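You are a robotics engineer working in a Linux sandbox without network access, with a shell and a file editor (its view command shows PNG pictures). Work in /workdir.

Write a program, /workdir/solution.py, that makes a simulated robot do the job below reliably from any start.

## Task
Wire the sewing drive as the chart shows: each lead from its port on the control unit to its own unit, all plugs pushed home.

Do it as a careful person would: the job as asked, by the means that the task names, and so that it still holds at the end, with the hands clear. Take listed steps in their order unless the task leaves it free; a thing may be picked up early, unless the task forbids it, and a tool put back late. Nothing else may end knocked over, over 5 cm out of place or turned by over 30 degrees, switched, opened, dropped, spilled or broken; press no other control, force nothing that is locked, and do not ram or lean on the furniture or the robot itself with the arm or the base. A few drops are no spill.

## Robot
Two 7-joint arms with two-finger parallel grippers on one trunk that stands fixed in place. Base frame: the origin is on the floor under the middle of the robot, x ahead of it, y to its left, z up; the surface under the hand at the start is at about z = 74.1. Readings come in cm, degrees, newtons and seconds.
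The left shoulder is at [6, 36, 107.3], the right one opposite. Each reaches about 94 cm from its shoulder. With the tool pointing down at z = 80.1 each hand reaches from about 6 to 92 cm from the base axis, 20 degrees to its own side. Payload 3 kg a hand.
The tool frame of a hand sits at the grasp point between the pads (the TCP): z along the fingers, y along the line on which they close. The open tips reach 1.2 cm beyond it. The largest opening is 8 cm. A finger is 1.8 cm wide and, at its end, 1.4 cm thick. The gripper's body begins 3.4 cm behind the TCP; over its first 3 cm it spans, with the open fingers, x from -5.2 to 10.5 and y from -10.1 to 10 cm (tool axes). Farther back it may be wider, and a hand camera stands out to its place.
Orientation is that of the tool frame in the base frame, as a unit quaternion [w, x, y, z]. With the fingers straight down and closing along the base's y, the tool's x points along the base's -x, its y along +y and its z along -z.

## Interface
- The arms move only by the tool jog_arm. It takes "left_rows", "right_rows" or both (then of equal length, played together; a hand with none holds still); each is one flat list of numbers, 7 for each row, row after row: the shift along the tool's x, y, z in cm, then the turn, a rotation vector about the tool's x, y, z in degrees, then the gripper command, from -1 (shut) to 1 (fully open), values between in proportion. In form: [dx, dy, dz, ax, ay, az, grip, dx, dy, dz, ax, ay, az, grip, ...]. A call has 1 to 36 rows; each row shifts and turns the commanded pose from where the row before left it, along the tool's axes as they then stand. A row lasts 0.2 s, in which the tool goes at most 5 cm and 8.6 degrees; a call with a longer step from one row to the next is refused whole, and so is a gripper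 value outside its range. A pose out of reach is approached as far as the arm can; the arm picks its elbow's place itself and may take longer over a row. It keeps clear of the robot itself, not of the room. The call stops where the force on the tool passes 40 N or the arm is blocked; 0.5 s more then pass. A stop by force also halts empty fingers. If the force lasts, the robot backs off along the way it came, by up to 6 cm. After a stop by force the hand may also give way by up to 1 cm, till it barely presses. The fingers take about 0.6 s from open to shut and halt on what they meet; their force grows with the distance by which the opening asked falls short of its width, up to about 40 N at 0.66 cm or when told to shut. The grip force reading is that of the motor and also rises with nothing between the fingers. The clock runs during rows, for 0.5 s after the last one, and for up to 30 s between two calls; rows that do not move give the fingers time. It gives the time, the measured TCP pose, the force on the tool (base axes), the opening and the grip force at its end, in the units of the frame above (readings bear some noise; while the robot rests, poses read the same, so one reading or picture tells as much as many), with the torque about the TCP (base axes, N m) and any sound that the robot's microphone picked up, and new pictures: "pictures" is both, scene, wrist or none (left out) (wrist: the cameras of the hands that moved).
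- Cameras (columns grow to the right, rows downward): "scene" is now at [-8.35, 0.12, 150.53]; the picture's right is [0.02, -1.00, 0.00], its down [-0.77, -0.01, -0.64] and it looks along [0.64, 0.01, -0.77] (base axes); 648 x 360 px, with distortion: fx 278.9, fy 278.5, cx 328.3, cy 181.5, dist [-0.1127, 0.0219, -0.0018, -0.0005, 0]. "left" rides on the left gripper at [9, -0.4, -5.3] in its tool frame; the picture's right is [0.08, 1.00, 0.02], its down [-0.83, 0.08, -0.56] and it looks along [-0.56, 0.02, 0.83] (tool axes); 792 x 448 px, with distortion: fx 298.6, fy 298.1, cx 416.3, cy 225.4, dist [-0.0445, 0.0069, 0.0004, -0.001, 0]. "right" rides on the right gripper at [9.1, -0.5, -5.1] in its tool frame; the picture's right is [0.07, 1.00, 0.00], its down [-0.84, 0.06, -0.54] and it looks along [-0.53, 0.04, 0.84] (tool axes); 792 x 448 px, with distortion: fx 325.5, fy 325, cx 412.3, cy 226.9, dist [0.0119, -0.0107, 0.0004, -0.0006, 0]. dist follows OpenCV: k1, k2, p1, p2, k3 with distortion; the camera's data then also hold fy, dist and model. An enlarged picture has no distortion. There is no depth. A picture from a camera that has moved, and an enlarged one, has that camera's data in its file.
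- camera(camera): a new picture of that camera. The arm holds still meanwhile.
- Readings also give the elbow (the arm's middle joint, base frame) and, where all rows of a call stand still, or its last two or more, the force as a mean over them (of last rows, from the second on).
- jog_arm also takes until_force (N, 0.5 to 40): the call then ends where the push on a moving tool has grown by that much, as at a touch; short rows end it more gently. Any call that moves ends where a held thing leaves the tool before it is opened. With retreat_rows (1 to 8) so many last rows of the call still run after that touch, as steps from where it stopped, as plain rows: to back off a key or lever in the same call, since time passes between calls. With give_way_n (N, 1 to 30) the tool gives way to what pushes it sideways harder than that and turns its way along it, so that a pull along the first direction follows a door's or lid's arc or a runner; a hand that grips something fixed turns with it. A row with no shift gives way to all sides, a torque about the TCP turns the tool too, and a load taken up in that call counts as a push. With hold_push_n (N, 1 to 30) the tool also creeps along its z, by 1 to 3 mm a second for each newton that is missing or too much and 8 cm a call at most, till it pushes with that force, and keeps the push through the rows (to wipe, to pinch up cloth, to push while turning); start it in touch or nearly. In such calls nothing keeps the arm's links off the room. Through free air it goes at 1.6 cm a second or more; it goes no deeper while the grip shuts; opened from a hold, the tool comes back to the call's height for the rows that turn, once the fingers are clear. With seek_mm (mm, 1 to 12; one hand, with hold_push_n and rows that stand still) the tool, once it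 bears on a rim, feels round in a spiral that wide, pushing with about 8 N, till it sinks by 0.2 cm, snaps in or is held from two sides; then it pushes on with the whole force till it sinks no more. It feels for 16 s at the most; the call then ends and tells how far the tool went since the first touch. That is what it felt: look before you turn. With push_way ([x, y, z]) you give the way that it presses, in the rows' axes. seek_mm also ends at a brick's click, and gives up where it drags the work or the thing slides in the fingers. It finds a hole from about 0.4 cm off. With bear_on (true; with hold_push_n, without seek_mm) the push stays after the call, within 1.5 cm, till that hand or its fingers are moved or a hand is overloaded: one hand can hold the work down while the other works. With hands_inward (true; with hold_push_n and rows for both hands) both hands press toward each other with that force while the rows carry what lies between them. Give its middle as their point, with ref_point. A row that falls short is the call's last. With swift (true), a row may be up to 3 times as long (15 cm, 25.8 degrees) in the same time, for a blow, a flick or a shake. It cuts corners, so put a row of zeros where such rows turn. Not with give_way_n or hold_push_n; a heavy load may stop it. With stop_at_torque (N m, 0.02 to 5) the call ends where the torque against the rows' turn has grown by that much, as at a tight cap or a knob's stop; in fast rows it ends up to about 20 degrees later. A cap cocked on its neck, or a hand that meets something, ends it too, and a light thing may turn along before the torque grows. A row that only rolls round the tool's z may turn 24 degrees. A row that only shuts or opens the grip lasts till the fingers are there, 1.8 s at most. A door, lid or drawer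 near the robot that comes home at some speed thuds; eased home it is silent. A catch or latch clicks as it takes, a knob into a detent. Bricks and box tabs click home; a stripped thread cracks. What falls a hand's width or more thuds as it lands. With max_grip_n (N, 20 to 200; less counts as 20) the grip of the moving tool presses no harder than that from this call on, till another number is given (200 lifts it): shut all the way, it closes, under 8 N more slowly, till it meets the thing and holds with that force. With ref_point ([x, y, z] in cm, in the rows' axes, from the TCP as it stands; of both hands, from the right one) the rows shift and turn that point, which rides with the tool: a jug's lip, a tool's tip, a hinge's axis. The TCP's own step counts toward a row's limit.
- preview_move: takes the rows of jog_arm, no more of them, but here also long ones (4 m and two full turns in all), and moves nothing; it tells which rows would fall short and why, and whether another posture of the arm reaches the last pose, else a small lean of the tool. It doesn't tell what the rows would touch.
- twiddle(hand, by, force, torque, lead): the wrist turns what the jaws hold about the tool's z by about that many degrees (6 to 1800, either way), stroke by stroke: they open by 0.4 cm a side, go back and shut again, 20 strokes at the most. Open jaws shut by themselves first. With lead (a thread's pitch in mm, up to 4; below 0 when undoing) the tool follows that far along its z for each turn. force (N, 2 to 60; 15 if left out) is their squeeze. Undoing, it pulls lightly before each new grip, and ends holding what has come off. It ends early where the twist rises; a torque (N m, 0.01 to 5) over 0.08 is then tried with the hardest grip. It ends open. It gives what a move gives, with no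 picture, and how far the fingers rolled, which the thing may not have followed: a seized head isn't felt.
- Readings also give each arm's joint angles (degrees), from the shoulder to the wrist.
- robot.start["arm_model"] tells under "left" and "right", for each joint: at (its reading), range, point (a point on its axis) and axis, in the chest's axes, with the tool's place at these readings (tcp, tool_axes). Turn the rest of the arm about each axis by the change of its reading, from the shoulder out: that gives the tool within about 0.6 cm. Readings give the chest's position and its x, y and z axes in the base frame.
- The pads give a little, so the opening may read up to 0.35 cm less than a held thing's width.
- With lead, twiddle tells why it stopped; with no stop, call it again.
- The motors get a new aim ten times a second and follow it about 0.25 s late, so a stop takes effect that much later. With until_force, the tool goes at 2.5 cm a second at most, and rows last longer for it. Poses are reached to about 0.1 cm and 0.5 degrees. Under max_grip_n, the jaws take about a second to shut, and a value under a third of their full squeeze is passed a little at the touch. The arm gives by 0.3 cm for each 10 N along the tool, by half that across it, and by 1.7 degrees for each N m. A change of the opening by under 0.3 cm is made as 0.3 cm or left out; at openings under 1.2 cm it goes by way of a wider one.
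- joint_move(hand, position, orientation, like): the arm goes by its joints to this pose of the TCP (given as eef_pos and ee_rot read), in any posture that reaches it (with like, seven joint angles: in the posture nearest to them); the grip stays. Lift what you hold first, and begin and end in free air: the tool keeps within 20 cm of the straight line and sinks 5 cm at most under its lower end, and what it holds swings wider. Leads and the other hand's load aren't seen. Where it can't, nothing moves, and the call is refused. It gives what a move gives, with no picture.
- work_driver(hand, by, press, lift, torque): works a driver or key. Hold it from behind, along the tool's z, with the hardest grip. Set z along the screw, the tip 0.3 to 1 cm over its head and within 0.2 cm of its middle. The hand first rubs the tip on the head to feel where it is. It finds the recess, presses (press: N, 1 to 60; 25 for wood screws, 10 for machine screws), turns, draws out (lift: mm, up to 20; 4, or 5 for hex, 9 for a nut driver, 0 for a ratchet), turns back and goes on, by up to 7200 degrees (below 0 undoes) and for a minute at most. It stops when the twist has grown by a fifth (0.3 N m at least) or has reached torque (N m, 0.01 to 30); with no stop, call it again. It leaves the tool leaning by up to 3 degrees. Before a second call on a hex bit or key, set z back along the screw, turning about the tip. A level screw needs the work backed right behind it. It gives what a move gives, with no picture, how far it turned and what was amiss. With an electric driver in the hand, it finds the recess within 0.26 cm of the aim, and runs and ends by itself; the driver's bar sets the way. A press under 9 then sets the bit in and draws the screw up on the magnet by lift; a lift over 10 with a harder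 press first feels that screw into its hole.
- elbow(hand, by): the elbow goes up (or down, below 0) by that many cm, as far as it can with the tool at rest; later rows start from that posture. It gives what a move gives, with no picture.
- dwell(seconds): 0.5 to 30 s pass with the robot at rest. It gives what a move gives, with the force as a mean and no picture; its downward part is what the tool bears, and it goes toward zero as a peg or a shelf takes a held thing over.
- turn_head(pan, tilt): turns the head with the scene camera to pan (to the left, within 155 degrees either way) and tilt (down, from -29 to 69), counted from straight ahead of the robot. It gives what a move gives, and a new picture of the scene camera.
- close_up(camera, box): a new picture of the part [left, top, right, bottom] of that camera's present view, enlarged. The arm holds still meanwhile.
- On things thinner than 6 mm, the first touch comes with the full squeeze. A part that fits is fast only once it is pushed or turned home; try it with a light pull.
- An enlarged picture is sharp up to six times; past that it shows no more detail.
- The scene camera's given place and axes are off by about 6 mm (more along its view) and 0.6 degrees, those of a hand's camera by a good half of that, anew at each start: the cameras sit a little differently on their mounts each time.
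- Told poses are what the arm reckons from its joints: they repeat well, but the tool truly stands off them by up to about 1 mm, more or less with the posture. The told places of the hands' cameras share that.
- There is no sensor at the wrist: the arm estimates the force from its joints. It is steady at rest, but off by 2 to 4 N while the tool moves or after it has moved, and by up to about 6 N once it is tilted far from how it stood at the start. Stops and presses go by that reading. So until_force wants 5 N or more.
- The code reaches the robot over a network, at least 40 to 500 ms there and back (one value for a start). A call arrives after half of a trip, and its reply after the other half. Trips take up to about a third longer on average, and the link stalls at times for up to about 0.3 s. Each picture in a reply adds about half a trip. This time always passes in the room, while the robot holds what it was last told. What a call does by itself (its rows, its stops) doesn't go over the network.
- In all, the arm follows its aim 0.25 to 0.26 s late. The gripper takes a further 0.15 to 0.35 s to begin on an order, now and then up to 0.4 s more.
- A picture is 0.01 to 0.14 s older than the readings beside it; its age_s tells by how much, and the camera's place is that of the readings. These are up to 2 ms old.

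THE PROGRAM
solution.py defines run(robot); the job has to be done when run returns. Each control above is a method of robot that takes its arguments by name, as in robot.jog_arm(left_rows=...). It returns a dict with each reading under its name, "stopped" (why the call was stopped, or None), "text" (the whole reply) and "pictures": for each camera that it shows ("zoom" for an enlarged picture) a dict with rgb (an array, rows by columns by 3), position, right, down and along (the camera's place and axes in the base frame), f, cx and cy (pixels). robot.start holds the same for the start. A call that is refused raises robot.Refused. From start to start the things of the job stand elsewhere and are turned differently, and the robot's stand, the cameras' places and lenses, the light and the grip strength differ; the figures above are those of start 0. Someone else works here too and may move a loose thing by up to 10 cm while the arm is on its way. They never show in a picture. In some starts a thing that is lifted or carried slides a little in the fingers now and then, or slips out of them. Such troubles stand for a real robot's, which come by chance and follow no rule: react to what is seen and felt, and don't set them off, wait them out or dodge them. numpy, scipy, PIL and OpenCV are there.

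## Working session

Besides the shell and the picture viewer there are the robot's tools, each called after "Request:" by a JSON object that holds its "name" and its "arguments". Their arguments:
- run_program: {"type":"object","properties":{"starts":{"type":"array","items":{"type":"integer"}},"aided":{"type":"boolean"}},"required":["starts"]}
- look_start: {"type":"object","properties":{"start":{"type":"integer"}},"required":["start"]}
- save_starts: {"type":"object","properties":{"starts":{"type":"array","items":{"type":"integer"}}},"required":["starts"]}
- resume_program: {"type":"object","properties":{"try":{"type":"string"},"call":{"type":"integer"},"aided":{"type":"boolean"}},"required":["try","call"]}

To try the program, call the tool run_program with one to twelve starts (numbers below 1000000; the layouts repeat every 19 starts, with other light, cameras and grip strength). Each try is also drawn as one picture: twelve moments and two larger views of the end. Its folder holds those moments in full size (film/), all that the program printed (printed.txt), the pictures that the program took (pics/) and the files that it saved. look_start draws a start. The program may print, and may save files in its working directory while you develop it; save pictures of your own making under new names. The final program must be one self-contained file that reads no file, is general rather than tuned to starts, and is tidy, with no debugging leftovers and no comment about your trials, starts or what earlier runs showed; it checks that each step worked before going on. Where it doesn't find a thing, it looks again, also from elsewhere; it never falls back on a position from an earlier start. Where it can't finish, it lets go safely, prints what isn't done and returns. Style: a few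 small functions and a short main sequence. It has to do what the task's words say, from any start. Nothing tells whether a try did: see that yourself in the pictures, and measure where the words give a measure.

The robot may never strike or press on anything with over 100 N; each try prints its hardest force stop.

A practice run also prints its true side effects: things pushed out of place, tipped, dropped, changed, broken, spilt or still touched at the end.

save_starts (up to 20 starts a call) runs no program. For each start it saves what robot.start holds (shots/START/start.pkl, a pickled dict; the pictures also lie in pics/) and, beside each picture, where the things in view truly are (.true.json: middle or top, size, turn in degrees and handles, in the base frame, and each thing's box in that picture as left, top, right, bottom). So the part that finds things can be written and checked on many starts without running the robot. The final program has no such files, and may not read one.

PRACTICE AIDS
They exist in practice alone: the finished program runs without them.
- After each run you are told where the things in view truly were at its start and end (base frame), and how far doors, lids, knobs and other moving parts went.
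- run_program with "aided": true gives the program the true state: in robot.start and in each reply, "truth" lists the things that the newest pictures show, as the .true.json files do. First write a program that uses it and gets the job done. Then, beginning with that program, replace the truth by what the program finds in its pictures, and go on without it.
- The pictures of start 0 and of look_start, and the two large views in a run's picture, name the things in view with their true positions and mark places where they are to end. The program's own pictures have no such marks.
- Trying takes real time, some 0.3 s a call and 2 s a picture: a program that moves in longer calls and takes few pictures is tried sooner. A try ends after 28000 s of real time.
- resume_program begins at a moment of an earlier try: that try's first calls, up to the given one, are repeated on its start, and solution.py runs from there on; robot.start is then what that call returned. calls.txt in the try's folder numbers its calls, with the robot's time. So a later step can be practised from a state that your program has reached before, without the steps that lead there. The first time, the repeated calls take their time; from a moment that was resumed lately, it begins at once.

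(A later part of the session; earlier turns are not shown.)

```bash
cd /workdir && cat src/a_core.py src/b_robot.py src/j_main.py src/dev.py
```

```text
"""Wires the sewing drive as its chart shows."""
import contextlib
import copy
import itertools

import cv2
import numpy as np
from scipy.spatial.transform import Rotation

inverse, norm = np.linalg.inv, np.linalg.norm
RANDOM = np.random.default_rng(0)


class Setback(Exception):
    """A step did not work."""


def attempt(step, *arguments):
    """Runs a step and tells whether it worked."""
    try:
        step(*arguments)
    except Setback as setback:
        print(f'Setback: {setback}.')
        debug_setback(setback)
        return False
    return True


# Geometry. Poses are 4 x 4 matrices, in cm.

def at(x=0.0, y=0.0, z=0.0):
    pose = np.eye(4)
    pose[:3, 3] = x, y, z
    return pose


def nudges(steps):
    """Poses from rows of a shift and a rotation vector in degrees."""
    poses = np.tile(np.eye(4), (len(steps), 1, 1))
    poses[:, :3, 3] = steps[:, :3]
    poses[:, :3, :3] = Rotation.from_rotvec(steps[:, 3:], degrees=True).as_matrix()
    return poses


def turn(x=0.0, y=0.0, z=0.0):
    return nudges(np.array([[0, 0, 0, x, y, z]], float))[0]


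def apply(pose, points):
    return np.asarray(points) @ np.swapaxes(pose[..., :3, :3], -1, -2) + pose[..., None, :3, 3]


def apart(pose, other):
    return norm((pose - other)[:3, 3])


def heading(vector):
    return np.degrees(np.arctan2(vector[1], vector[0]))


def angles(pose):
    """Its turns about z, then x, then y."""
    return Rotation.from_matrix(pose[:3, :3]).as_euler('ZXY', degrees=True)


def grid(*axes):
    return np.array(list(itertools.product(*axes)), float)


def prism(section, bottom, top, spacing=0.3, taper=1.0):
    """Points on the edges of a prism along z: each with its edge's direction and the normals of the two faces there."""
    up, edges = np.array([0, 0, 1.0]), []
    corners = np.c_[section, np.zeros(len(section))]
    for a, b, c in zip(corners, np.roll(corners, -1, 0), np.roll(corners, -2, 0)):
        face, following = np.cross(b - a, up), np.cross(c - b, up)
        low, high = np.array([a, b]) + bottom * up, taper * np.array([a, b]) + top * up
        edges += [(low[1], high[1], face, following), (*high, up, face), (*low, face, -up)]
    return outline(edges, spacing)


def outline(edges, spacing):
    """Sample points on edges (from, to, normal of the face on the left, normal of the face on the right)."""
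    return np.array([(a + (b - a) * (i + 0.5) / count, (b - a) / count, left, right)
                     for a, b, left, right in np.array(edges, float)
                     for count in [int(np.ceil(norm(b - a) / spacing))] for i in range(count)], np.float32)


def ring(radius, corners):
    arcs = (np.arange(corners) + 0.5) * 2 * np.pi / corners
    return radius * np.c_[np.cos(arcs), np.sin(arcs)]


def oblong(x, y):
    return np.array([(x, y), (-x, y), (-x, -y), (x, -y)]) / 2


DOWN = turn(y=180)


# Vision.

class View:
    """A picture with its camera, undistorted and white-balanced."""

    def __init__(self, picture, shift=0.0, gain=1.0):
        lens = np.array([[picture['f'], 0, picture['cx'] - 0.5],
                         [0, picture.get('fy', picture['f']), picture['cy'] - 0.5], [0, 0, 1]])
        rgb = cv2.undistort(np.asarray(picture['rgb']), lens, np.array(picture.get('dist', np.zeros(5)), float))
        self.rgb = cv2.GaussianBlur(np.float32(rgb * gain), (0, 0), 0.7) + 1
        self.eye = np.float32(picture['position'] + shift)
        self.matrix = np.float32(lens @ [picture['right'], picture['down'], picture['along']])

    def pixels(self, points):
        seen = (np.float32(points) - self.eye) @ self.matrix.T
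        return seen[..., :2] / np.maximum(seen[..., 2:], 0.1)

    def ray(self, pixel):
        way = inverse(self.matrix) @ [*pixel, 1]
        return way / norm(way)

    def colours(self, points):
        """The colours at a table of points; not a number outside the picture."""
        return cv2.remap(self.rgb, self.pixels(points), None, cv2.INTER_LINEAR, borderValue=[np.nan] * 3)

    def across(self, shape, poses, gap):
        """For each pose of a shape: the colours just inside and outside its silhouette, and each sample's share of it."""
        axes = np.float32(np.swapaxes(poses[:, :3, :3], 1, 2))
        points, along, left, right = (shape[:, i] @ axes for i in range(4))
        points += poses[:, None, :3, 3]
        rays = points - self.eye
        facing = np.float32((left * rays).sum(-1) < 0) - ((right * rays).sum(-1) < 0)
        outward = np.cross(rays, along) * facing[..., None]
        length = norm(outward, axis=-1) + 1e-6
        outward *= (gap * np.resize(np.float32([0.5, 1, 2]), len(shape)) / length)[..., None]
        return self.colours(points - outward), self.colours(points + outward), length / length.sum(1, keepdims=True)


def darker_inside(views, shape, poses, gap):
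    """How much darker the pictures are just inside a shape's outline than outside it."""
    total = 1
    for view in views:
        inside, outside, share = view.across(shape, poses, gap)
        contrast = np.tanh(2 * np.log(outside.sum(-1) / inside.sum(-1)))
        total = total * np.nansum(share * contrast, 1).clip(0.01)
    return total ** (1 / len(views))


def search(score, seeds, spread, gaps, rounds=12):
    """The best pose near the seeds, and its score: random trials round the best so far, ever finer."""
    pool = np.reshape(seeds, (-1, 4, 4))
    for gap, size in zip(np.geomspace(*gaps, rounds), np.geomspace(1, 0.04, rounds)):
        if len(pool) > 12:
            pool = pool[np.argsort(-score(pool, gap))[:12]]
        steps = RANDOM.normal(size=(240, 6)) * spread * size * (RANDOM.random((240, 6)) < 0.7)
        pool = np.concatenate([pool, RANDOM.choice(pool, 240) @ nudges(steps)])
    scores = score(pool, gaps[1])
    return pool[scores.argmax()], scores.max()


def pad_borders():
    """Where the dark pads meet the light fingers of the wide open hand, in the tool frame."""
    edges = []
    for side in (1, -1):
        for ends in ([(0.87, 4.95, 0.85), (0.87, 4.95, -0.5)], [(0.8, 4.83, -0.55), (-0.7, 4.83, -0.55)]):
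            edges.append((*(np.array(ends) * [1, side, 1])[::-side], (1, 0, 0), (0, 0, 0)))
    return outline(edges, 0.08)


# The robot.

class Rig:
    """The robot, its newest readings and its two hands."""

    def __init__(self, robot):
        self.robot, self.readings = robot, robot.start
        self.hands = Hand(self, 'left', 1), Hand(self, 'right', -1)

    def other(self, hand):
        return self.hands[hand is self.hands[0]]

    def call(self, control, **arguments):
        try:
            return getattr(self.robot, control)(**arguments)
        except self.robot.Refused as refusal:
            raise Setback(refusal) from refusal

    def jog(self, rows, **options):
        """Plays rows for one hand or both, till something stops them."""
        for first in range(0, len(next(iter(rows.values()))), 36):
            part = {f'{hand.name}_rows': np.ravel(own[first:first + 36]).tolist() for hand, own in rows.items()}
            self.readings = self.call('jog_arm', **part, **options)
            if self.readings['stopped'] or 'short' in self.readings['text']:
                break

    def move(self, *waypoints, **options):
        """Moves that have to arrive."""
        self.head_for(*waypoints, **options)
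        for hand, goal in waypoints[-1].items():
            miss = inverse(goal) @ hand.pose
            if self.readings['stopped'] or norm(miss[:3, 3]) > 1.5 or np.trace(miss) < 3.99:
                raise Setback(self.readings['stopped'] or f'the {hand.name} hand did not get there')

    def head_for(self, *waypoints, step=4.0, **options):
        """Straight moves through waypoints, each a dict that gives the same hands a pose."""
        poses = {hand: hand.pose for hand in waypoints[0]}
        rows = {hand: [] for hand in poses}
        for goals in waypoints:
            changes = {hand: inverse(poses[hand]) @ goals[hand] for hand in poses}
            turns = {hand: hand.turn_between(poses[hand], goals[hand]) for hand in poses}
            count = 1 + int(max(max(norm(changes[hand][:3, 3]) / step, norm(turns[hand]) / 8) for hand in poses))
            for hand, i in itertools.product(poses, range(count)):
                shift = (turn(*-turns[hand] * i / count) @ changes[hand])[:3, 3] / count
                rows[hand].append([*shift, *turns[hand] / count, hand.opening / 4 - 1])
            poses = goals
        self.jog(rows, **options)

    def close_up(self, camera, pixels):
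        """An enlarged picture of that part of a camera's view which holds these pixels."""
        size = np.array(self.robot.start['pictures'][camera]['rgb'].shape[1::-1])
        half = size * np.clip((np.ptp(pixels, axis=0) / size).max(), 1 / 6, 1) / 2
        middle = np.clip((pixels.min(0) + pixels.max(0)) / 2, half, size - half)
        box = np.rint([*middle - half, *middle + half]).astype(int).tolist()
        return self.call('close_up', camera=camera, box=box)['pictures']['zoom']


class Hand:
    """One arm with its gripper and camera."""

    def __init__(self, rig, name, side):
        self.rig, self.name, self.side = rig, name, side
        self.shoulder = np.array([6, 36 * side])
        self.opening, self.plug, self.ready, self.since = 8.0, np.eye(4), False, 0.0
        self.first_view, self.first_pose = View(rig.robot.start['pictures'][name]), self.pose
        self.camera_error, self.gain = np.zeros(3), 1.0

    def reading(self, name):
        return self.rig.readings[f'{self.name}_{name}']

    @property
    def pose(self):
        pose = at(*self.reading('eef_pos'))
        pose[:3, :3] = Rotation.from_quat(np.roll(self.reading('ee_rot'), -1)).as_matrix()
        return pose

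    def wrist(self, pose):
        """How far the wrist is wound in a pose, from the middle of its range."""
        return (self.side * heading(pose[:, 0]) + 45) % 360 - 180

    def turn_between(self, start, goal):
        """The rotation vector from one pose to another, the way round that the wrist can go."""
        vector = Rotation.from_matrix((inverse(start) @ goal)[:3, :3]).as_rotvec(degrees=True)
        winding = self.side * (self.wrist(goal) - self.wrist(start))
        return vector * (1 - 360 / norm(vector)) if abs(winding - start[2, :3] @ vector) > 200 else vector

    def move(self, *poses, **options):
        self.rig.move(*({self: pose} for pose in poses), **options)

    @property
    def holds(self):
        return self.opening == 0 and self.reading('grip_width') > 0.1

    @property
    def cord_ahead(self):
        """Whether the held plug's cord leaves the fingers on the side away from the camera."""
        return self.plug[0, 2] < 0

    def feel(self, pose, force, step=0.4):
        """Goes slowly toward a pose till it meets this force, and tells how far short it stopped."""
        self.rig.head_for({self: pose}, step=step, until_force=force)
        return apart(self.pose, pose)

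    def unwind(self, pose):
        """Goes to a pose by the joints, with the elbow up and the wrist untwisted."""
        orientation = np.roll(Rotation.from_matrix(pose[:3, :3]).as_quat(), 1)
        like = [self.side * -heading(pose[:2, 3] - self.shoulder), 10, 0, 125, 0, 30, -30]
        self.rig.readings = self.rig.call('joint_move', hand=self.name, position=pose[:3, 3].tolist(),
                                          orientation=orientation.tolist(), like=like)

    def travel(self, *poses, **options):
        """Moves through free air; where its joints are wound up, it goes on in another posture."""
        try:
            self.move(*poses, **options)
        except Setback:
            if self.rig.readings['stopped']:
                raise
            self.unwind(poses[-1])

    def set_opening(self, opening):
        self.opening, self.ready, self.since = opening, False, self.rig.readings['time']
        self.rig.jog({self: [[0.0] * 6 + [opening / 4 - 1]]})

    def look(self, place, size):
        """A view of a box of this size round a pose."""
        corners = apply(place, grid([-0.5, 0.5], [-0.5, 0.5], [-0.5, 0.5]) * size)
        in_tool = apply(inverse(self.pose), corners) - self.camera_error
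        picture = self.rig.close_up(self.name, self.first_view.pixels(apply(self.first_pose, in_tool)))
        return View(picture, self.pose[:3, :3] @ self.camera_error, self.gain)

    def calibrate(self):
        """Corrects the camera's told place and its colour cast by the look of the hand's own fingers."""
        self.camera_error, self.gain = np.zeros(3), 1.0
        view, borders, span = self.look(self.pose, (3, 14, 3)), pad_borders(), np.linspace(-1.4, 1.4, 15)
        seeds = self.pose @ nudges(grid(span, span, span, [0], [0], [0]))
        seen, score = search(lambda poses, gap: darker_inside([view], borders, poses, gap),
                             seeds, (0.15, 0.15, 0.15, 0, 0, 0), (0.15, 0.02))
        if score < 0.45:
            raise Setback(f'the {self.name} camera does not show its fingers')
        self.camera_error = (inverse(seen) @ self.pose)[:3, 3]
        grey = np.nanmedian(view.colours(apply(seen, grid([0.87], [-5.2, 5.2], [-0.2, 0.2, 0.6]))[None])[0], 0)
        self.gain = grey.mean() / grey


# The job.

def back_off(rig, drive):
    """After a setback: empty hands open and draw back, and both rise clear of the table."""
    for hand in rig.hands:
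        if not hand.holds:
            hand.set_opening(max(hand.opening, 2.5))
            rig.head_for({hand: hand.pose @ at(z=-4)}, step=1.5)
        rig.head_for({hand: at(z=max(18 - drive.local(hand.pose)[2], 0)) @ hand.pose}, step=2)


def let_go(rig, drive, lead):
    """Lays down what is still held, if need be right where the hand is."""
    for hand in rig.hands:
        if hand.holds and not attempt(set_down, rig, drive, lead, hand) and hand.holds:
            attempt(hand.feel, at(z=2.6 - drive.local(hand.pose)[2]) @ hand.pose, 8)
            attempt(hand.set_opening, 4)
            attempt(back_off, rig, drive)


def clear_hands(rig, drive):
    for hand in rig.hands:
        hand.opening = 8
    attempt(rig.head_for, {hand: drive.rest(hand) for hand in rig.hands})
    for hand in rig.hands:
        attempt(hand.unwind, drive.rest(hand))


def next_step(rig, drive, lead):
    """Does what comes next for a lead, going by which ends are held and which are plugged in."""
    holding = [hand for hand in rig.hands if hand.holds]
    unready = [hand for hand in holding if not hand.ready]
    if not holding:
        unplug(rig, drive, lead)
    elif len(holding) + len(lead.plugged) < 2:
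        take_hanging_plug(rig, drive, lead, holding[0])
    elif unready:
        set_down(rig, drive, lead, min(unready, key=lambda hand: hand.since))
    else:
        plug_in(rig, drive, lead)


def uppermost(leads):
    """The first of the leads or, if it is covered, the one on top of it."""
    lead = leads[0]
    for _ in leads:
        lead = next((other for other in leads if other is not lead and lead.lies_under(other)), lead)
    return lead


def work_on(rig, drive, lead, loose):
    """Takes a lead step by step till both ends are home, or till it has to be begun anew."""
    if not lead.plugged:
        pick_up(rig, drive, lead, loose)
    setbacks = 0
    for _ in range(16):
        if len(lead.plugged) == 2 or setbacks == 3 or not (lead.plugged or any(hand.holds for hand in rig.hands)):
            return
        setbacks = 0 if attempt(next_step, rig, drive, lead) else setbacks + 1
        if setbacks:
            back_off(rig, drive)


def wire_one(rig, drive, leads):
    """Works on the next of these leads. One that has failed three times waits for the others."""
    lead, loose = min(leads, key=lambda lead: lead.tries // 3), [lead for lead in leads if not lead.plugged]
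    if not lead.plugged:
        survey(rig, drive, loose, len(lead.missed))
        lead = uppermost([other for other in loose if other.tries // 3 == lead.tries // 3])
    lead.tries += 1
    note('LEAD', lead.colour)
    if not attempt(work_on, rig, drive, lead, loose):
        attempt(back_off, rig, drive)
    let_go(rig, drive, lead)


def check_wiring(rig, drive, leads):
    """Forgets any plug that is not seen to be home any more."""
    for lead in leads:
        lead.plugged = {end: seat for end, seat in lead.plugged.items() if is_home(rig, drive, lead, seat)}


def look_round(rig):
    """Calibrates the hand cameras, measures the drive and reads the chart, if need be from several places."""
    for x, y, z in ((44, 48, 102), (38, 56, 98), (48, 62, 108)):
        with contextlib.suppress(Setback):
            rig.move({hand: at(x, y * hand.side, z) @ DOWN for hand in rig.hands})
            for hand in rig.hands:
                hand.calibrate()
            rough = find_drive(View(rig.call('camera', camera='scene')['pictures']['scene']))
            drive = Drive(rig.hands[int(rough[1, 3] < 0)], rough)
            rig.move({hand: at(x, (y + 10) * hand.side, z) @ DOWN for hand in rig.hands})
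            colours = read_chart(rig, drive)
            note(colours, drive.scale, drive.frame[:3, 3])
            return drive, [Lead(colours[slot], slot, drive.scale) for slot in (2, 1, 3, 0, 4)]
    return None, []


def unfinished(leads):
    return [lead for lead in leads if len(lead.plugged) < 2]


def run(robot):
    rig = Rig(robot)
    drive, leads = look_round(rig)
    if not drive:
        print('Not done: the drive or its chart was not found, so no lead is plugged in.')
    for _ in range(ROUNDS):
        if not unfinished(leads):
            return
        attempt(wire_one, rig, drive, unfinished(leads))
        clear_hands(rig, drive)
        debug_scene(rig)
        if not unfinished(leads):
            attempt(check_wiring, rig, drive, leads)
            clear_hands(rig, drive)
    for lead in unfinished(leads):
        print(f'Not done: the {lead.colour} lead is not plugged in at both ends.')


import pickle, time
LOG = []
TAG = ['']
_close_up = Rig.close_up
_look = Hand.look
class _Spy:
    def __init__(s, robot): s._r = robot; s.truth = robot.start.get('truth')
    def __getattr__(s, k):
        a = getattr(s._r, k)
        if k != 'close_up': return a
        def f(**kw):
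            r = a(**kw); s.truth = r.get('truth'); return r
        return f
_init = Rig.__init__
def _rig_init(self, robot): _init(self, _Spy(robot))
Rig.__init__ = _rig_init
def _cu(self, camera, pixels):
    import sys
    pic = _close_up(self, camera, pixels)
    names, f = [], sys._getframe(1)
    colour = None
    while f:
        names.append(f.f_code.co_name)
        if colour is None and 'lead' in f.f_locals: colour = getattr(f.f_locals['lead'], 'colour', None)
        f = f.f_back
    names = [n for n in names if not n.startswith(('_', '<', 'look'))]
    LOG.append(dict(pic=dict(pic), cam=camera, tag=TAG[0] or names[0], colour=colour, shift=0.0, gain=1.0, time=self.readings['time'],
                    poses={h.name: h.pose for h in self.hands}, width={h.name: h.reading('grip_width') for h in self.hands},
                    truth=[t for t in self.robot.truth or [] if 'plug' in t['name']]))
    return pic
Rig.close_up = _cu
def _lk(self, place, size):
    v = _look(self, place, size)
    LOG[-1].update(shift=self.pose[:3, :3] @ self.camera_error, gain=self.gain, place=place)
    v.index = len(LOG) - 1
    return v
Hand.look = _lk
def save_log(): pickle.dump(LOG, open('log.pkl', 'wb'))

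RIG = []
NOTES = []
def note(*a):
    NOTES.append(f"{RIG[0].readings['time'] if RIG else 0:6.1f} " + ' '.join(str(x) for x in a))
_init2 = Rig.__init__
def _rig_init2(self, robot): _init2(self, robot); RIG.append(self)
Rig.__init__ = _rig_init2
def save_log():
    for e in LOG:
        if 'rgb' in e['pic']: e['pic']['png'] = cv2.imencode('.jpg', e['pic'].pop('rgb'), [cv2.IMWRITE_JPEG_QUALITY, 97, cv2.IMWRITE_JPEG_SAMPLING_FACTOR, cv2.IMWRITE_JPEG_SAMPLING_FACTOR_444])[1]
    pickle.dump(LOG, open('log.pkl', 'wb')); open('notes.txt', 'w').write('\n'.join(NOTES) + '\n')
def joints(*hs): note('   joints', *[np.round(h.reading('joint angles')).astype(int).tolist() for h in hs])
np.set_printoptions(suppress=True, linewidth=200)
ROUNDS = 9
LIMIT, MOST = 1250, 6
class TimeUp(Exception): pass
def debug_setback(setback):
    rig = RIG[0]
    note('SETBACK', setback, where(), [l for l in rig.readings['text'].split('\n') if not l.startswith(('left_', 'right_', 'time', 'chest', 'head'))] if 'get there' in str(setback) else ''); joints(*rig.hands); debug_scene(rig)
    if rig.readings['time'] > LIMIT or sum('SETBACK' in n for n in NOTES) > MOST or setback.__cause__ and 'joint' not in str(setback) and 'reach' not in str(setback) and MOST < 99: raise TimeUp
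def debug_look(hand, place): hand.look(place, (7, 7, 8)); LOG[-1]['tag'] = 'd_' + __import__('sys')._getframe(1).f_code.co_name
def debug_scene(rig): rig.close_up('scene', np.array([[170, 20], [490, 240]])); LOG[-1]['tag'] = 's_' + __import__('sys')._getframe(1).f_code.co_name
def where():
    import traceback, sys
    return [f'{f.name}:{f.lineno}' for f in traceback.extract_tb(sys.exc_info()[2])][2:-1]
def versus(P, lead):
    T = [t for t in RIG[0].robot.truth or [] if t['name'] == lead.colour + ' plug']
    if not T: return f'#{len(LOG) - 1}'
    t = min(T, key=lambda t: norm(t['centre'] - P[:3, 3]))
    return f"#{len(LOG) - 1} true {(inverse(P) @ [*t['centre'], 1])[:3].round(2)} tilt {np.degrees(np.arccos(min(P[2, 2], 1))):.0f}/{t['tilt']} yaw {(t['yaw'] - heading(P[:, 1]) + 90) % 180 - 90:.0f}"
_run = run
def run(robot):
    t0 = time.time()
    try: _run(robot)
    except TimeUp: print('time up')
    except Exception as e:
        import traceback; note(traceback.format_exc()); print('CRASH', repr(e))
    finally: note('real', round(time.time() - t0), 'cpu', round(time.process_time())); save_log()
```

```bash
cd /workdir && cat src/g_pick.py src/i_plug.py
```

```text
# Picking a lead up.

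# From where the hands look over the table: x, and two distances from the middle.
LOOKOUTS = (-15, 28, 18), (-13, 32, 15), (-4, 26, 16), (-14, 44, 33)
PLAY = 1.2


def gripper_points(opening):
    """Points on those parts of a hand that can meet something below it, in the tool frame."""
    fingers = [(x, side * (opening / 2 + y), z) for x in (-0.8, 0, 0.8) for side in (-1, 1)
               for y, z in ((0, 1.2), (0.7, 1.2), (1.4, 1.2), (1.6, -0.6), (2.5, -2.4))]
    across = np.linspace(-10, 10, 15)
    return np.vstack([fingers, grid([-1.4, 1.4], across, [-3.4]), grid([-2.2, 2.2], across, [-4.3]),
                      grid([-5.2, -3.5], [-1.5, 1.5], [-4.5]), grid([9.3], [-1.5, 1.5], [-4.8]),
                      grid([7.3, 11.2], [-1.5, 1.5], [-6.5]), grid([-4.4, 4.4], [-4, 0, 4], [-10])])


def clearance(points, boxes):
    """For each set of points, the least distance to any of the boxes; below 0 inside one."""
    return np.min([(np.abs(apply(inverse(pose), points)) - np.divide(size, 2)).max(-1).min(-1) for pose, size in boxes], 0)


def plan_grip(hand, plug, size, obstacles, others, cords):
    """The best way to grip a lying plug from above, by its body or else by its sleeve: cost, tool pose and opening."""
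    leans = grid([0], [0], [-0.15, 0, 0.15, 0.3], [-12, -8, -4, 0, 4, 8, 12], [-30, -15, 0, 15, 30], [-24, -12, 0, 12, 24])
    grips = []
    for along, width, handicap in ((0, size[1], 0), (-0.7, size[1], 0.1), (0.6, size[1], 0.15), (1.1 * size[2], 0.55, 0.5)):
        spot, opening = apply(plug, [(0, 0, along)])[0], width + PLAY
        for flip in (0, 180):
            level = at(*spot) @ turn(z=heading(plug[:, 2]) + flip)
            wrist = hand.wrist(turn(z=-heading(spot[:2] - hand.shoulder)) @ level @ DOWN)
            caught = (np.abs(apply(inverse(level), cords)) < (1.1, opening / 2 + 0.5, 3)).all(1).sum()
            poses = level @ nudges(leans) @ at(z=0.85) @ DOWN
            points = apply(poses, gripper_points(opening))
            bite = 1.23 - apply(inverse(poses) @ level, [(0, width / 2, 0), (0, -width / 2, 0)])[..., 2].max(1)
            shortfalls = [0.6 - clearance(points, obstacles), 0.3 - clearance(points, [(plug, size), *others]),
                          0.3 - (points[..., 2].min(1) - plug[2, 3] + size[0] / 2), 0.35 - bite]
            costs = handicap + [6, 30, 20, 20] @ np.clip(shortfalls, 0, None) ** 2 + np.abs(leans[:, 3:]) @ [0.008, 0.004, 0.008]
            grips.append((costs.min() + (wrist / 135) ** 6 + min(caught / 30, 0.8), poses[costs.argmin()], opening))
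    return min(grips, key=lambda grip: grip[0])


def survey(rig, drive, leads, misses):
    """Looks over the table with both hands and notes where these leads lie. After a miss it looks from elsewhere."""
    views = {hand: [] for hand in rig.hands}
    ahead, *asides = LOOKOUTS[misses % len(LOOKOUTS)]
    for aside in asides:
        rig.move({hand: drive.over(ahead, aside * hand.side, 26) for hand in rig.hands})
        for hand in rig.hands:
            views[hand].append(hand.look(drive.frame @ at(-5, aside * hand.side), (50, 80, 0)))
    flat = [np.nan_to_num(view.colours(drive.table)) for hand in rig.hands for view in views[hand]]
    bare = [np.float32(cv2.medianBlur(np.uint8(rgb.clip(0, 255)), 61)) for rgb in flat]
    for lead in leads:
        found = [plug for hand in rig.hands for plug in lead.lying_plugs(views[hand], drive)]
        lead.lying, lead.traces = [], [*map(lead.trace, flat, bare)]
        for pose, score in sorted(found, key=lambda plug: 0.1 * lead.misses(plug[0]) - plug[1]):
            if score > 0.3 and len(lead.lying) < 2 and all(apart(pose, other) > 1.2 for other, _ in lead.lying):
                lead.lying.append((pose, score))
        note('survey', lead.colour, [(p[:3, 3].round(1).tolist(), round(float(s), 2)) for p, s in lead.lying])


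def choose_plug(hands, drive, lead, leads):
    """The hand, the lying plug, the tool pose and the opening for the easiest grip on a lead."""
    clearest, choices = max([0.55] + [score for _, score in lead.lying]), []
    for plug, score in lead.lying:
        hand = min(hands, key=lambda hand: norm(plug[:2, 3] - hand.shoulder))
        others = [(pose @ at(z=-0.4), other.size + (0, 0, 1.6)) for other in leads for pose, _ in other.lying if pose is not plug]
        cost, grip, opening = plan_grip(hand, plug, lead.size, drive.obstacles(), others, drive.cords)
        note('choice', plug[:3, 3].round(2), round(float(score), 2), 'cost', round(cost, 2), round(opening, 1), (inverse(plug) @ grip)[2, 3].round(1), versus(plug, lead))
        if score > 0.25 and cost < 8:
            choices.append((cost + lead.misses(plug) + 8 * max(0.85 * clearest - score, 0), hand, plug, grip, opening))
    if not choices:
        lead.missed.append(lead.lying[0][0] if lead.lying else drive.frame)
        raise Setback(f'no {lead.colour} plug is seen within reach of the fingers')
    return min(choices, key=lambda choice: choice[0])[1:]


def look_closer(hand, drive, leads, plug, grip):
    """Measures the plugs near this one again from close by."""
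    above, views = at(*plug[:3, 3]) @ turn(z=heading(-grip[:, 0])), []
    hand.move(above @ at(z=24) @ DOWN)
    for x, y, z in ((-4, 3, 16), (0, -2, 11)):
        while clearance(apply(above @ at(x, y, z) @ DOWN, gripper_points(hand.opening)), drive.obstacles()) < 2:
            z += 1
        hand.move(above @ at(x, y, z) @ DOWN)
        views.append(hand.look(plug, (2, 13, 13)))
    for lead in leads:
        lead.lying = [lead.find_lying(views, pose, drive) if apart(pose, plug) < 5 else (pose, 0) for pose, _ in lead.lying]


def pick_up(rig, drive, lead, leads):
    """Takes a lead from the table by one end."""
    covered = np.zeros(drive.table.shape[:2]) + sum(sum(other.traces) for other in leads if other is not lead)
    drive.cords = drive.table[covered > 1]
    hand, plug, grip, _ = choose_plug(rig.hands, drive, lead, leads)
    rig.other(hand).move(drive.rest(rig.other(hand)))
    look_closer(hand, drive, leads, plug, grip)
    _, plug, grip, hand.opening = choose_plug([hand], drive, lead, leads)
    width = hand.opening - PLAY
    lead.missed.append(plug)
    hand.move(at(z=7) @ grip @ at(z=-2.5), grip @ at(z=-2.5), step=2)
    short = hand.feel(grip, 10)
    note('down', round(short, 2), hand.opening, grip[:3, 2].round(2)); debug_look(hand, plug)
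    if short > 0.6:
        raise Setback('the fingers met something on their way down')
    hand.set_opening(0)
    hand.plug = inverse(hand.pose) @ plug
    note('picked', hand.reading('grip_width'))
    if not hand.holds or not -0.7 < hand.reading('grip_width') - width < 0.12:
        hand.set_opening(width + PLAY)
        raise Setback(f'the grip on the {lead.colour} plug failed')
    lead.missed.clear()
    hand.move(at(z=24) @ hand.pose, step=1, until_force=15)


# Plugging in.

def approach(rig, drive, lead, hand, guess):
    """Brings a hand over a socket, with the other one close by if it holds the other end, and finds the socket."""
    other, (_, y, _) = rig.other(hand), drive.local(guess)
    waiting = drive.facing(other, -7, y + 25 * other.side, 17, 20)
    if not other.holds:
        other.travel(at(z=24 - drive.local(other.pose)[2]) @ other.pose, drive.over(-12, y + 42 * other.side, 26))
        waiting = other.pose
    rig.move({hand: drive.over(-8, y, 18, lean=10), other: waiting})
    measure_held_plug(hand, lead)
    for aside in (0, 2, -2):
        views = []
        for shift in ((-3, aside, 12), (0, aside, 6.5)):
            hand.move(guess @ at(*shift) @ GRIP, step=2.5)
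            views.append(hand.look(guess, (4.5, 4.5, 1)))
        joints(hand, other); debug_scene(rig)
        with contextlib.suppress(Setback):
            return find_socket(views, mouth(lead.is_round, drive.scale), guess, (1, 1, 0.6), 0 if lead.is_round else 2)
    raise Setback(f'the socket for the {lead.colour} plug is not to be seen')


def push_home(hand, lead, seat, pitch):
    """Sets the plug's nose on the socket, feels it in and presses. Tells whether the plug snapped home."""
    nose = at(z=-lead.size[2] / 2 - lead.nose)
    for gap in (1.0, 0.4):
        hand.move(at(z=lead.nose + gap) @ seat @ nose @ turn(y=pitch) @ inverse(hand.plug @ nose), step=1)
    debug_look(hand, seat); note('aim', versus(hand.pose @ hand.plug, lead))
    hand.rig.jog({hand: [[0.0] * 6 + [-1]] * 3}, hold_push_n=30, seek_mm=5, push_way=(-hand.pose[2, :3]).tolist())
    height = (inverse(seat) @ hand.pose @ hand.plug)[2, 3]
    note('push', pitch, (inverse(seat) @ hand.pose @ hand.plug)[:3, 3].round(2), hand.reading('wrist_force'), hand.rig.readings.get('heard'), hand.rig.readings['stopped'])
    return 'snap' in str(hand.rig.readings.get('heard')) and height < 0.5


def plug_in(rig, drive, lead):
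    """Plugs the lead into its unit or, once that is done, into its port."""
    holding, end = [hand for hand in rig.hands if hand.holds], 'port' if 'unit' in lead.plugged else 'unit'
    guess = drive.socket(lead.slot, end)
    hand = holding[0 if lead.slot < 2 or lead.slot == 2 and guess[1, 3] > 0 else -1]
    socket = approach(rig, drive, lead, hand, guess)
    for pitch in (0, -3, 4, -8, 9, -13):
        measure_held_plug(hand, lead, 0.3 if pitch else 0.4)
        if not (hand.holds and hand.ready):
            raise Setback(f'the {lead.colour} plug has slid in the fingers')
        if push_home(hand, lead, socket @ lead.seat, pitch):
            lead.plugged[end] = socket @ lead.seat
            hand.set_opening(lead.size[1] + 0.7)
            hand.move(socket @ at(-3, 0, 1.5) @ inverse(socket) @ hand.pose, socket @ at(-6, 0, 9) @ GRIP, step=1.5)
            debug_look(hand, socket @ lead.seat); note('seated', lead.colour, end, versus(socket @ lead.seat, lead))
            hand.move(socket @ at(-11, 0, 15) @ turn(y=-10) @ DOWN)
            return
        hand.move(at(z=2.2) @ hand.pose, step=0.5)
    hand.ready = False
    raise Setback(f'the {lead.colour} plug does not go in')


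def nearer_hand(rig, drive, pose):
    """The hand on this pose's side, after both have gone to rest."""
    rig.move({hand: drive.rest(hand) for hand in rig.hands})
    return rig.hands[int(pose[1, 3] < 0)]


def unplug(rig, drive, lead):
    """Takes the plugged end out again, to let the lead hang from it."""
    (end, seat), = lead.plugged.items()
    hand = nearer_hand(rig, drive, seat)
    hand.opening = lead.size[1] + (0.8 if end == 'port' else 1.5)
    hand.move(seat @ at(-11, 0, 14) @ turn(y=-10) @ DOWN, seat @ at(-4, 0, 2) @ GRIP)
    hand.move(seat @ GRIP, step=0.5, until_force=12)
    hand.set_opening(0)
    hand.plug = inverse(GRIP)
    hand.move(at(z=3) @ hand.pose, step=0.3)
    lead.plugged.clear()
    if not hand.holds:
        raise Setback(f'the {lead.colour} plug has left its socket')
    hand.move(at(z=12) @ hand.pose, step=1, until_force=15)
    measure_held_plug(hand, lead)


def is_home(rig, drive, lead, seat):
    """Whether a plug is seen to stand in its seat, from one of several places."""
    hand = nearer_hand(rig, drive, seat)
    for x, aside, z in ((-12, 0, 24), (-13, 6, 14), (-13, -6, 14)):
        hand.move(drive.over(x, drive.local(seat)[1] + aside, z))
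        plug, score = lead.find([hand.look(seat, (5, 5, 8))], seat, (0, 0.3, 0.4, 0, 0, 0), (0.2, 0.05), 10)
        note('home', lead.colour, round(float(score), 2), (inverse(seat) @ plug)[:3, 3].round(2), versus(seat, lead))
        if score > 0.15 and apart(plug, seat) < 0.9:
            return True
    return False
```

```bash
cd /workdir && cat src/h_hang.py src/e_lead.py
```

```text
# Getting a plug upright: one hand lets the lead hang, and the other takes the lower plug as it will plug it in.

GRIP = at(-0.2, 0, 0.6) @ turn(y=-35) @ DOWN
HANGING_HEIGHT = 9


def hang(holder, drive, spot, twist):
    """Lets the lead hang still over a spot: two touches on the table stop its swing."""
    cord = (DOWN @ holder.plug)[:3, 2:]
    fall = cord[:, 1] + [*(6.5 * cord[:2, 0] / norm(cord[:2, 0])), 5.5 * cord[2, 0] - 39.3]
    yaw = twist - 180 * holder.side * holder.cord_ahead
    yaw -= 180 * holder.side * round((holder.side * yaw + 100) / 280)

    def with_plug_at(height):
        return spot @ at(z=height) @ turn(z=yaw) @ at(*-fall) @ DOWN
    top = with_plug_at(15)
    holder.travel(at(*(drive.frame @ at(-10, drive.local(holder.pose)[1]) - top)[:2, 3]) @ top, top, step=2.5)
    holder.move(with_plug_at(-1), step=2.5)
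    holder.move(with_plug_at(4.5), with_plug_at(0.5), with_plug_at(HANGING_HEIGHT), step=0.35)
    if not holder.holds:
        raise Setback('the lead slipped out')


def find_hanging_plug(taker, lead, expected, stance):
    """The pose of a plug that hangs near the expected one."""
    views, span = [], np.arange(-5, 5.1, 0.9)
    for aside in (6, -6):
        taker.move(expected @ at(-7, aside * taker.side, 14) @ stance)
        views.append(taker.look(expected, (8, 10, 12)))
    seeds = expected @ nudges(grid(span, span, span, [0], [0], [0, 90]))
    plug, score = lead.find(views, seeds, (0.5, 0.5, 0.5, 14, 14, 25), (0.4, 0.08))
    note('far', round(score, 2), (inverse(expected) @ plug)[:3, 3].round(1), angles(inverse(expected) @ plug).round(), versus(plug, lead))
    if score > 0.2:
        taker.move(at(*(plug - expected)[:3, 3]) @ expected @ at(-5, 0, 6) @ stance)
        views.append(taker.look(plug, (5, 5, 9)))
        fits = [lead.find(views, plug @ turn(z=spin), (0.3, 0.3, 0.3, 10, 10, 15), (0.3, 0.08)) for spin in (0, 45, 90, 135)]
        plug, score = max(fits, key=lambda fit: fit[1])
        note('near', np.round([f[1] for f in fits], 2), angles(inverse(expected) @ plug).round(), versus(plug, lead)); joints(*taker.rig.hands)
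    if score < 0.25:
        raise Setback(f'the hanging {lead.colour} plug is not to be seen')
    return plug


def hangs_still(taker, lead, plug):
    """Whether pictures taken one after the other show the plug at the same place."""
    shapes = [likeness(taker.look(plug, (3, 3, 4)).rgb, lead.colour) > 0.5 for _ in range(3)]
    changed = cv2.erode(np.uint8(np.any(shapes, 0) & ~np.all(shapes, 0)), np.ones((15, 15)))
    note('swing', changed.sum(), np.all(shapes, 0).sum(), versus(plug, lead))
    return changed.sum() < 1500


def measure_held_plug(hand, lead, sure=0.37):
    """Notes how the plug sits between the fingers. Where the picture leaves doubt, it sits as it did."""
    before, span = hand.pose @ hand.plug, np.arange(-1.2, 1.3, 0.3)
    view = hand.look(before, (3, 3, 7))

    def likely(poses):
        return 1 - 0.2 * np.tanh(norm((poses - before)[:, :3, 3], axis=1))

    def sharpness(poses, gap):
        inside, outside, share = view.across(lead.shape, poses, gap)
        return likely(poses) * np.nansum(share * np.tanh(norm(inside - outside, axis=-1) / 40), 1)
    rough, _ = search(lambda poses, gap: likely(poses) * lead.match([view], poses, gap),
                      before @ nudges(grid(span, [0], span, [0], [0], [0])), (0.3, 0.1, 0.2, 3, 0, 0), (0.2, 0.05))
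    plug, score = max((search(sharpness, seed, (0.15, 0.05, 0.1, 1.5, 0, 0), (0.06, 0.02), 16) for seed in (before, rough)),
                      key=lambda fit: fit[1])
    if score > sure or apart(plug, before) < 0.25:
        hand.plug = inverse(hand.pose) @ plug
    note('held', round(score, 2), hand.reading('grip_width'), (GRIP @ hand.plug)[:3, 3].round(2), angles(GRIP @ hand.plug).round(), versus(hand.pose @ hand.plug, lead))
    hand.ready = score > 0.15 and norm((GRIP @ hand.plug)[:3, 3]) < 1.1


def hanging_spot(drive, taker):
    """A bare spot of the table at the right distance from the taker's shoulder, facing away from it."""
    places = apply(drive.frame, grid([-12, -10.5, -9], -taker.side * np.arange(16, 37), [0]))[:, :2]
    room = norm(places[:, None] - drive.cords[::7, :2], axis=-1).min(1, initial=4)
    place = places[np.argmin(np.abs(norm(places - taker.shoulder, axis=1) - 75) - room + RANDOM.random(len(places)))]
    return at(*place, drive.frame[2, 3]) @ turn(z=heading(place - taker.shoulder) - 8 * taker.side)


def present_plug(drive, lead, holder, taker):
    """Hangs the lead so that its lower plug is still and faces the taker. Gives the plug and the way to come at it."""
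    twist = 0
    for last_try in (False, False, True):
        spot = hanging_spot(drive, taker)
        hang(holder, drive, spot, twist)
        plug = find_hanging_plug(taker, lead, spot @ at(z=HANGING_HEIGHT), turn(x=19 * taker.side) @ GRIP)
        spin = 0 if lead.is_round else (angles(inverse(spot) @ plug)[0] + 90) % 180 - 90
        if hangs_still(taker, lead, plug) or last_try:
            if abs(spin) < 30:
                return plug, at(*(plug - spot)[:3, 3]) @ spot @ turn(z=np.clip(spin, -12, 12))
            twist -= spin
        taker.travel(at(z=12) @ taker.pose, drive.rest(taker))
    raise Setback('the hanging plug faces the wrong way')


def take_hanging_plug(rig, drive, lead, holder):
    """The free hand takes the lower plug. It leans sideways, so that the cord passes beside it."""
    taker = rig.other(holder)
    taker.opening = 8
    taker.travel(drive.rest(taker))
    taker.unwind(drive.rest(taker))
    plug, facing = present_plug(drive, lead, holder, taker)
    x, y, z = (inverse(facing) @ plug)[:3, 2]
    tilt = -taker.side * heading([z, y])
    roll = min(19 + 0.6 * max(tilt, 0), tilt + 32)
    grip = facing @ turn(x=roll * taker.side) @ turn(y=np.clip(heading([z, x]), -25, 8)) @ GRIP
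    taker.move(at(*-4 * facing[:3, 0]) @ grip, step=2)
    taker.move(grip, step=1)
    debug_look(taker, plug); note('before', versus(plug, lead)); joints(taker)
    taker.set_opening(0)
    if taker.reading('grip_width') < lead.size[1] - 0.3:
        taker.set_opening(8)
        raise Setback(f'the fingers missed the hanging {lead.colour} plug')
    x, _, z = (GRIP @ inverse(grip) @ plug)[:3, 2]
    taker.plug, y = inverse(GRIP) @ turn(y=heading([z, x]) + 1.5), drive.local(plug)[1]
    rig.move({holder: drive.facing(holder, -11, y + 2 * holder.side, 42), taker: drive.facing(taker, -13, y + 15 * taker.side, 15, 25)},
             {holder: drive.facing(holder, -13, drive.middle + 13 * holder.side, 20, 10),
              taker: drive.facing(taker, -13, drive.middle + 13 * taker.side, 13, 15)}, step=3)
    debug_scene(rig); joints(*rig.hands)
    measure_held_plug(taker, lead)


def set_down(rig, drive, lead, hand):
    """Lays the plug in this hand on the table: near the other end if that is fast, else with the lead drawn out."""
    other, (_, y, z) = rig.other(hand), drive.local(hand.pose)
    if other.holds:
        y = drive.middle + 13 * hand.side
        rig.move({hand: drive.facing(hand, -14, y, 16), other: drive.facing(other, -13, y + 26 * other.side, 14, 20)})
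    else:
        other.travel(drive.over(-12, drive.middle + 48 * other.side, 26))
        if z > 30:
            hand.travel(drive.facing(hand, -10, drive.middle - 6 * hand.side, 46))
        y = 0.6 * y if lead.plugged else drive.middle + 25 * hand.side
        hand.travel(drive.facing(hand, -12, y, 16), step=2)
    hand.move(drive.facing(hand, -14, y, 7), step=2)
    hand.feel(drive.facing(hand, -14, y, 2.6), 8)
    debug_scene(rig); joints(*rig.hands)
    hand.set_opening(5)
    hand.move(at(z=12) @ hand.pose, step=2)


# The leads. A plug's frame lies in the middle of its body, z toward the cord and y along its width.

# For each colour: its hue, how far that may stray, and the saturation from which on it counts.
COLOURS = {'red': (2, 15, 0.35), 'yellow': (46, 15, 0.4), 'green': (125, 35, 0.13), 'blue': (222, 20, 0.25), 'white': None}
# How its red, green and blue differ from the table's.
CONTRASTS = {'red': (1, -1.3, 0.3), 'yellow': (0.6, 1, -1), 'green': (-1.3, 1.3, 0), 'blue': (-0.6, -0.4, 1), 'white': (0.2, 0.9, 0.1)}


def likeness(rgb, colour):
    """From 0 to 1, how well a table of colours matches a lead's colour."""
    hue, saturation, value = cv2.split(cv2.cvtColor(np.nan_to_num(rgb), cv2.COLOR_RGB2HSV))
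    if COLOURS[colour] is None:
        return (2 - saturation / 0.15).clip(0, 1) * (value / 60 - 0.8).clip(0, 1)
    own_hue, stray, palest = COLOURS[colour]
    return (1.7 - np.abs((hue - own_hue + 180) % 360 - 180) / stray).clip(0, 1) * (5 * (saturation - palest)).clip(0, 1)


def difference(rgb, other):
    return np.tanh(2.5 * norm(np.log((rgb + 15.0) / (other + 15.0)), axis=-1))


def gaps_in(trace):
    """Where a traced cord is broken, and goes straight on after the break."""
    bridged = np.zeros_like(trace)
    for way, reach in itertools.product(ring(1, 40)[:20], (5, 8, 12)):
        both_sides = np.zeros((41, 41), np.uint8)
        both_sides[tuple(np.int32(20.5 + np.outer(way, np.outer([-1, 1], [reach, reach + 3, reach + 6]))))] = 1
        bridged |= cv2.erode(trace, both_sides, borderValue=0)
    return bridged > trace


class Lead:
    """A lead, its place in the chart, and the look of its plugs."""

    def __init__(self, colour, slot, scale):
        self.colour, self.slot, self.is_round = colour, slot, slot in (0, 4)
        self.size = scale * np.array((1.3, 1.3, 2.7) if self.is_round else (1.35, 1.75, 2.7))
        rounded = np.repeat(oblong(1.05, 1.45), 2, 0) + ring(0.16, 8)
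        body, nose, length = (ring(0.672, 16), ring(0.25, 8), 0.82) if self.is_round else (rounded, oblong(0.85, 1.15), 1.25)
        sleeve = np.vstack([prism(ring(0.39, 8), 1.34, 2.34, 0.4, taper=0.65), prism(ring(0.17, 4), 2.34, 3.5)])
        metal = prism(nose, -1.34 - length, -1.34, 0.4)
        painted = np.vstack([prism(body, -1.34, 1.34, 0.4), sleeve[sleeve[:, 1, 2] > 0]])
        self.shape = np.vstack([painted, metal[metal[:, 0, 2] < -1.35]]) * np.float32(scale)
        self.painted = np.arange(len(self.shape)) < len(painted)
        self.core = scale * grid([0], [-0.3, 0.3], [-0.9, -0.3, 0.3, 0.9])
        self.nose, self.seat = scale * length, at(z=1.35 * scale)
        self.lying, self.missed, self.traces, self.plugged, self.tries = [], [], [], {}, 0

    def misses(self, plug):
        """How often it could not be picked up at this place."""
        return sum(apart(plug, missed) < 1 for missed in self.missed)

    def match(self, views, poses, gap):
        """How well the pictures show a plug at each of these poses."""
        total = 1
        for view in views:
            inside, outside, share = view.across(self.shape, poses, gap)
            paint = likeness(inside, self.colour) * (1 - 0.5 * likeness(outside, self.colour))
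            filled = likeness(view.colours(apply(poses, self.core)), self.colour).mean(1)
            total = total * (filled * np.nansum(share * difference(inside, outside) * np.where(self.painted, paint, 0.7), 1)).clip(0.02)
        return total ** (1 / len(views))

    def find(self, views, seeds, spread, gaps=(0.3, 0.05), rounds=20, doubt=lambda poses: 0):
        """The pose of a plug near the seeds, and how well it shows. Doubtful poses have to show better."""
        return search(lambda poses, gap: self.match(views, poses, gap) * (1 - 0.2 * np.tanh(doubt(poses))),
                      seeds, spread, gaps, rounds)

    def find_lying(self, views, seeds, drive, *fineness):
        """The same for a plug that most likely lies flat on the table."""
        return self.find(views, seeds, (0.25, 0.3, 0.4, 10, 5, 12), *fineness,
                         doubt=lambda poses: 1.5 * np.abs(poses[:, 2, 3] - drive.frame[2, 3] - self.size[0] / 2))

    def trace(self, rgb, table):
        """Which pixels of a picture show this lead, given the bare table's colours."""
        unblurred = (table + (1.7 if COLOURS[self.colour] else 1.15) * (rgb - table)).clip(0)
        stands_out = np.log((rgb + 10) / (table + 10)) @ CONTRASTS[self.colour] > 0.25
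        on_table = cv2.cvtColor(table, cv2.COLOR_RGB2HSV)[..., 1] > 0.15
        trace = cv2.medianBlur(np.uint8(on_table & stands_out & (likeness(unblurred, self.colour) > 0.5)), 3)
        _, pieces, extents, _ = cv2.connectedComponentsWithStats(trace)
        return trace * (extents[:, 2:4].max(1) > 30)[pieces]

    def lies_under(self, other):
        hidden, hiding = (sum((gaps_in(below) * above).sum() for below, above in zip(lower.traces, upper.traces))
                          for lower, upper in ((self, other), (other, self)))
        return hidden > hiding + 4

    def blobs(self, views, drive):
        """The places on the table that look most like a plug-sized patch of the lead's colour."""
        places = apply(drive.frame, grid(np.linspace(-26, 16, 120), np.linspace(-63, 63, 360), [0.8])).reshape(120, 360, 3)
        strength = 1
        for view in views:
            rgb = np.nan_to_num(view.colours(places))
            around = cv2.medianBlur(np.uint8(rgb.clip(0, 255)), 19)
            on_table = cv2.blur(cv2.cvtColor(rgb, cv2.COLOR_RGB2HSV)[..., 1], (13, 13)) > 0.15
            strength = strength * on_table * likeness(rgb, self.colour) * difference(rgb, around)
        strength = cv2.GaussianBlur(cv2.erode(strength, np.ones((3, 3))), (0, 0), 1)
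        peaks = (strength == cv2.dilate(strength, np.ones((5, 5)))) & (strength > 0.005)
        peaks[peaks] = clearance(places[peaks][:, None], drive.obstacles()) > -0.3
        return places[peaks][np.argsort(-strength[peaks])[:16]]

    def lying_plugs(self, views, drive):
        """What may be plugs on the table, each as its pose and how well it shows."""
        ways = nudges(grid([-0.6, 0, 0.6], [-0.6, 0, 0.6], [0], [0], [0], range(0, 360, 20))) @ turn(y=90)
        seeds = np.reshape([at(*blob) @ ways for blob in self.blobs(views, drive)], (-1, 4, 4))
        scores, plugs = self.match(views, seeds, 0.3) if len(seeds) else np.zeros(1), []
        for _ in range(4):
            if scores.max() > 0.15:
                seed = seeds[scores.argmax()]
                plugs += [self.find_lying(views, seed @ turn(x=flip), drive, (0.3, 0.12), 10) for flip in (0, 180)]
                scores[norm(seeds[:, :3, 3] - seed[:3, 3], axis=1) < 1.1] = 0
        return plugs
```

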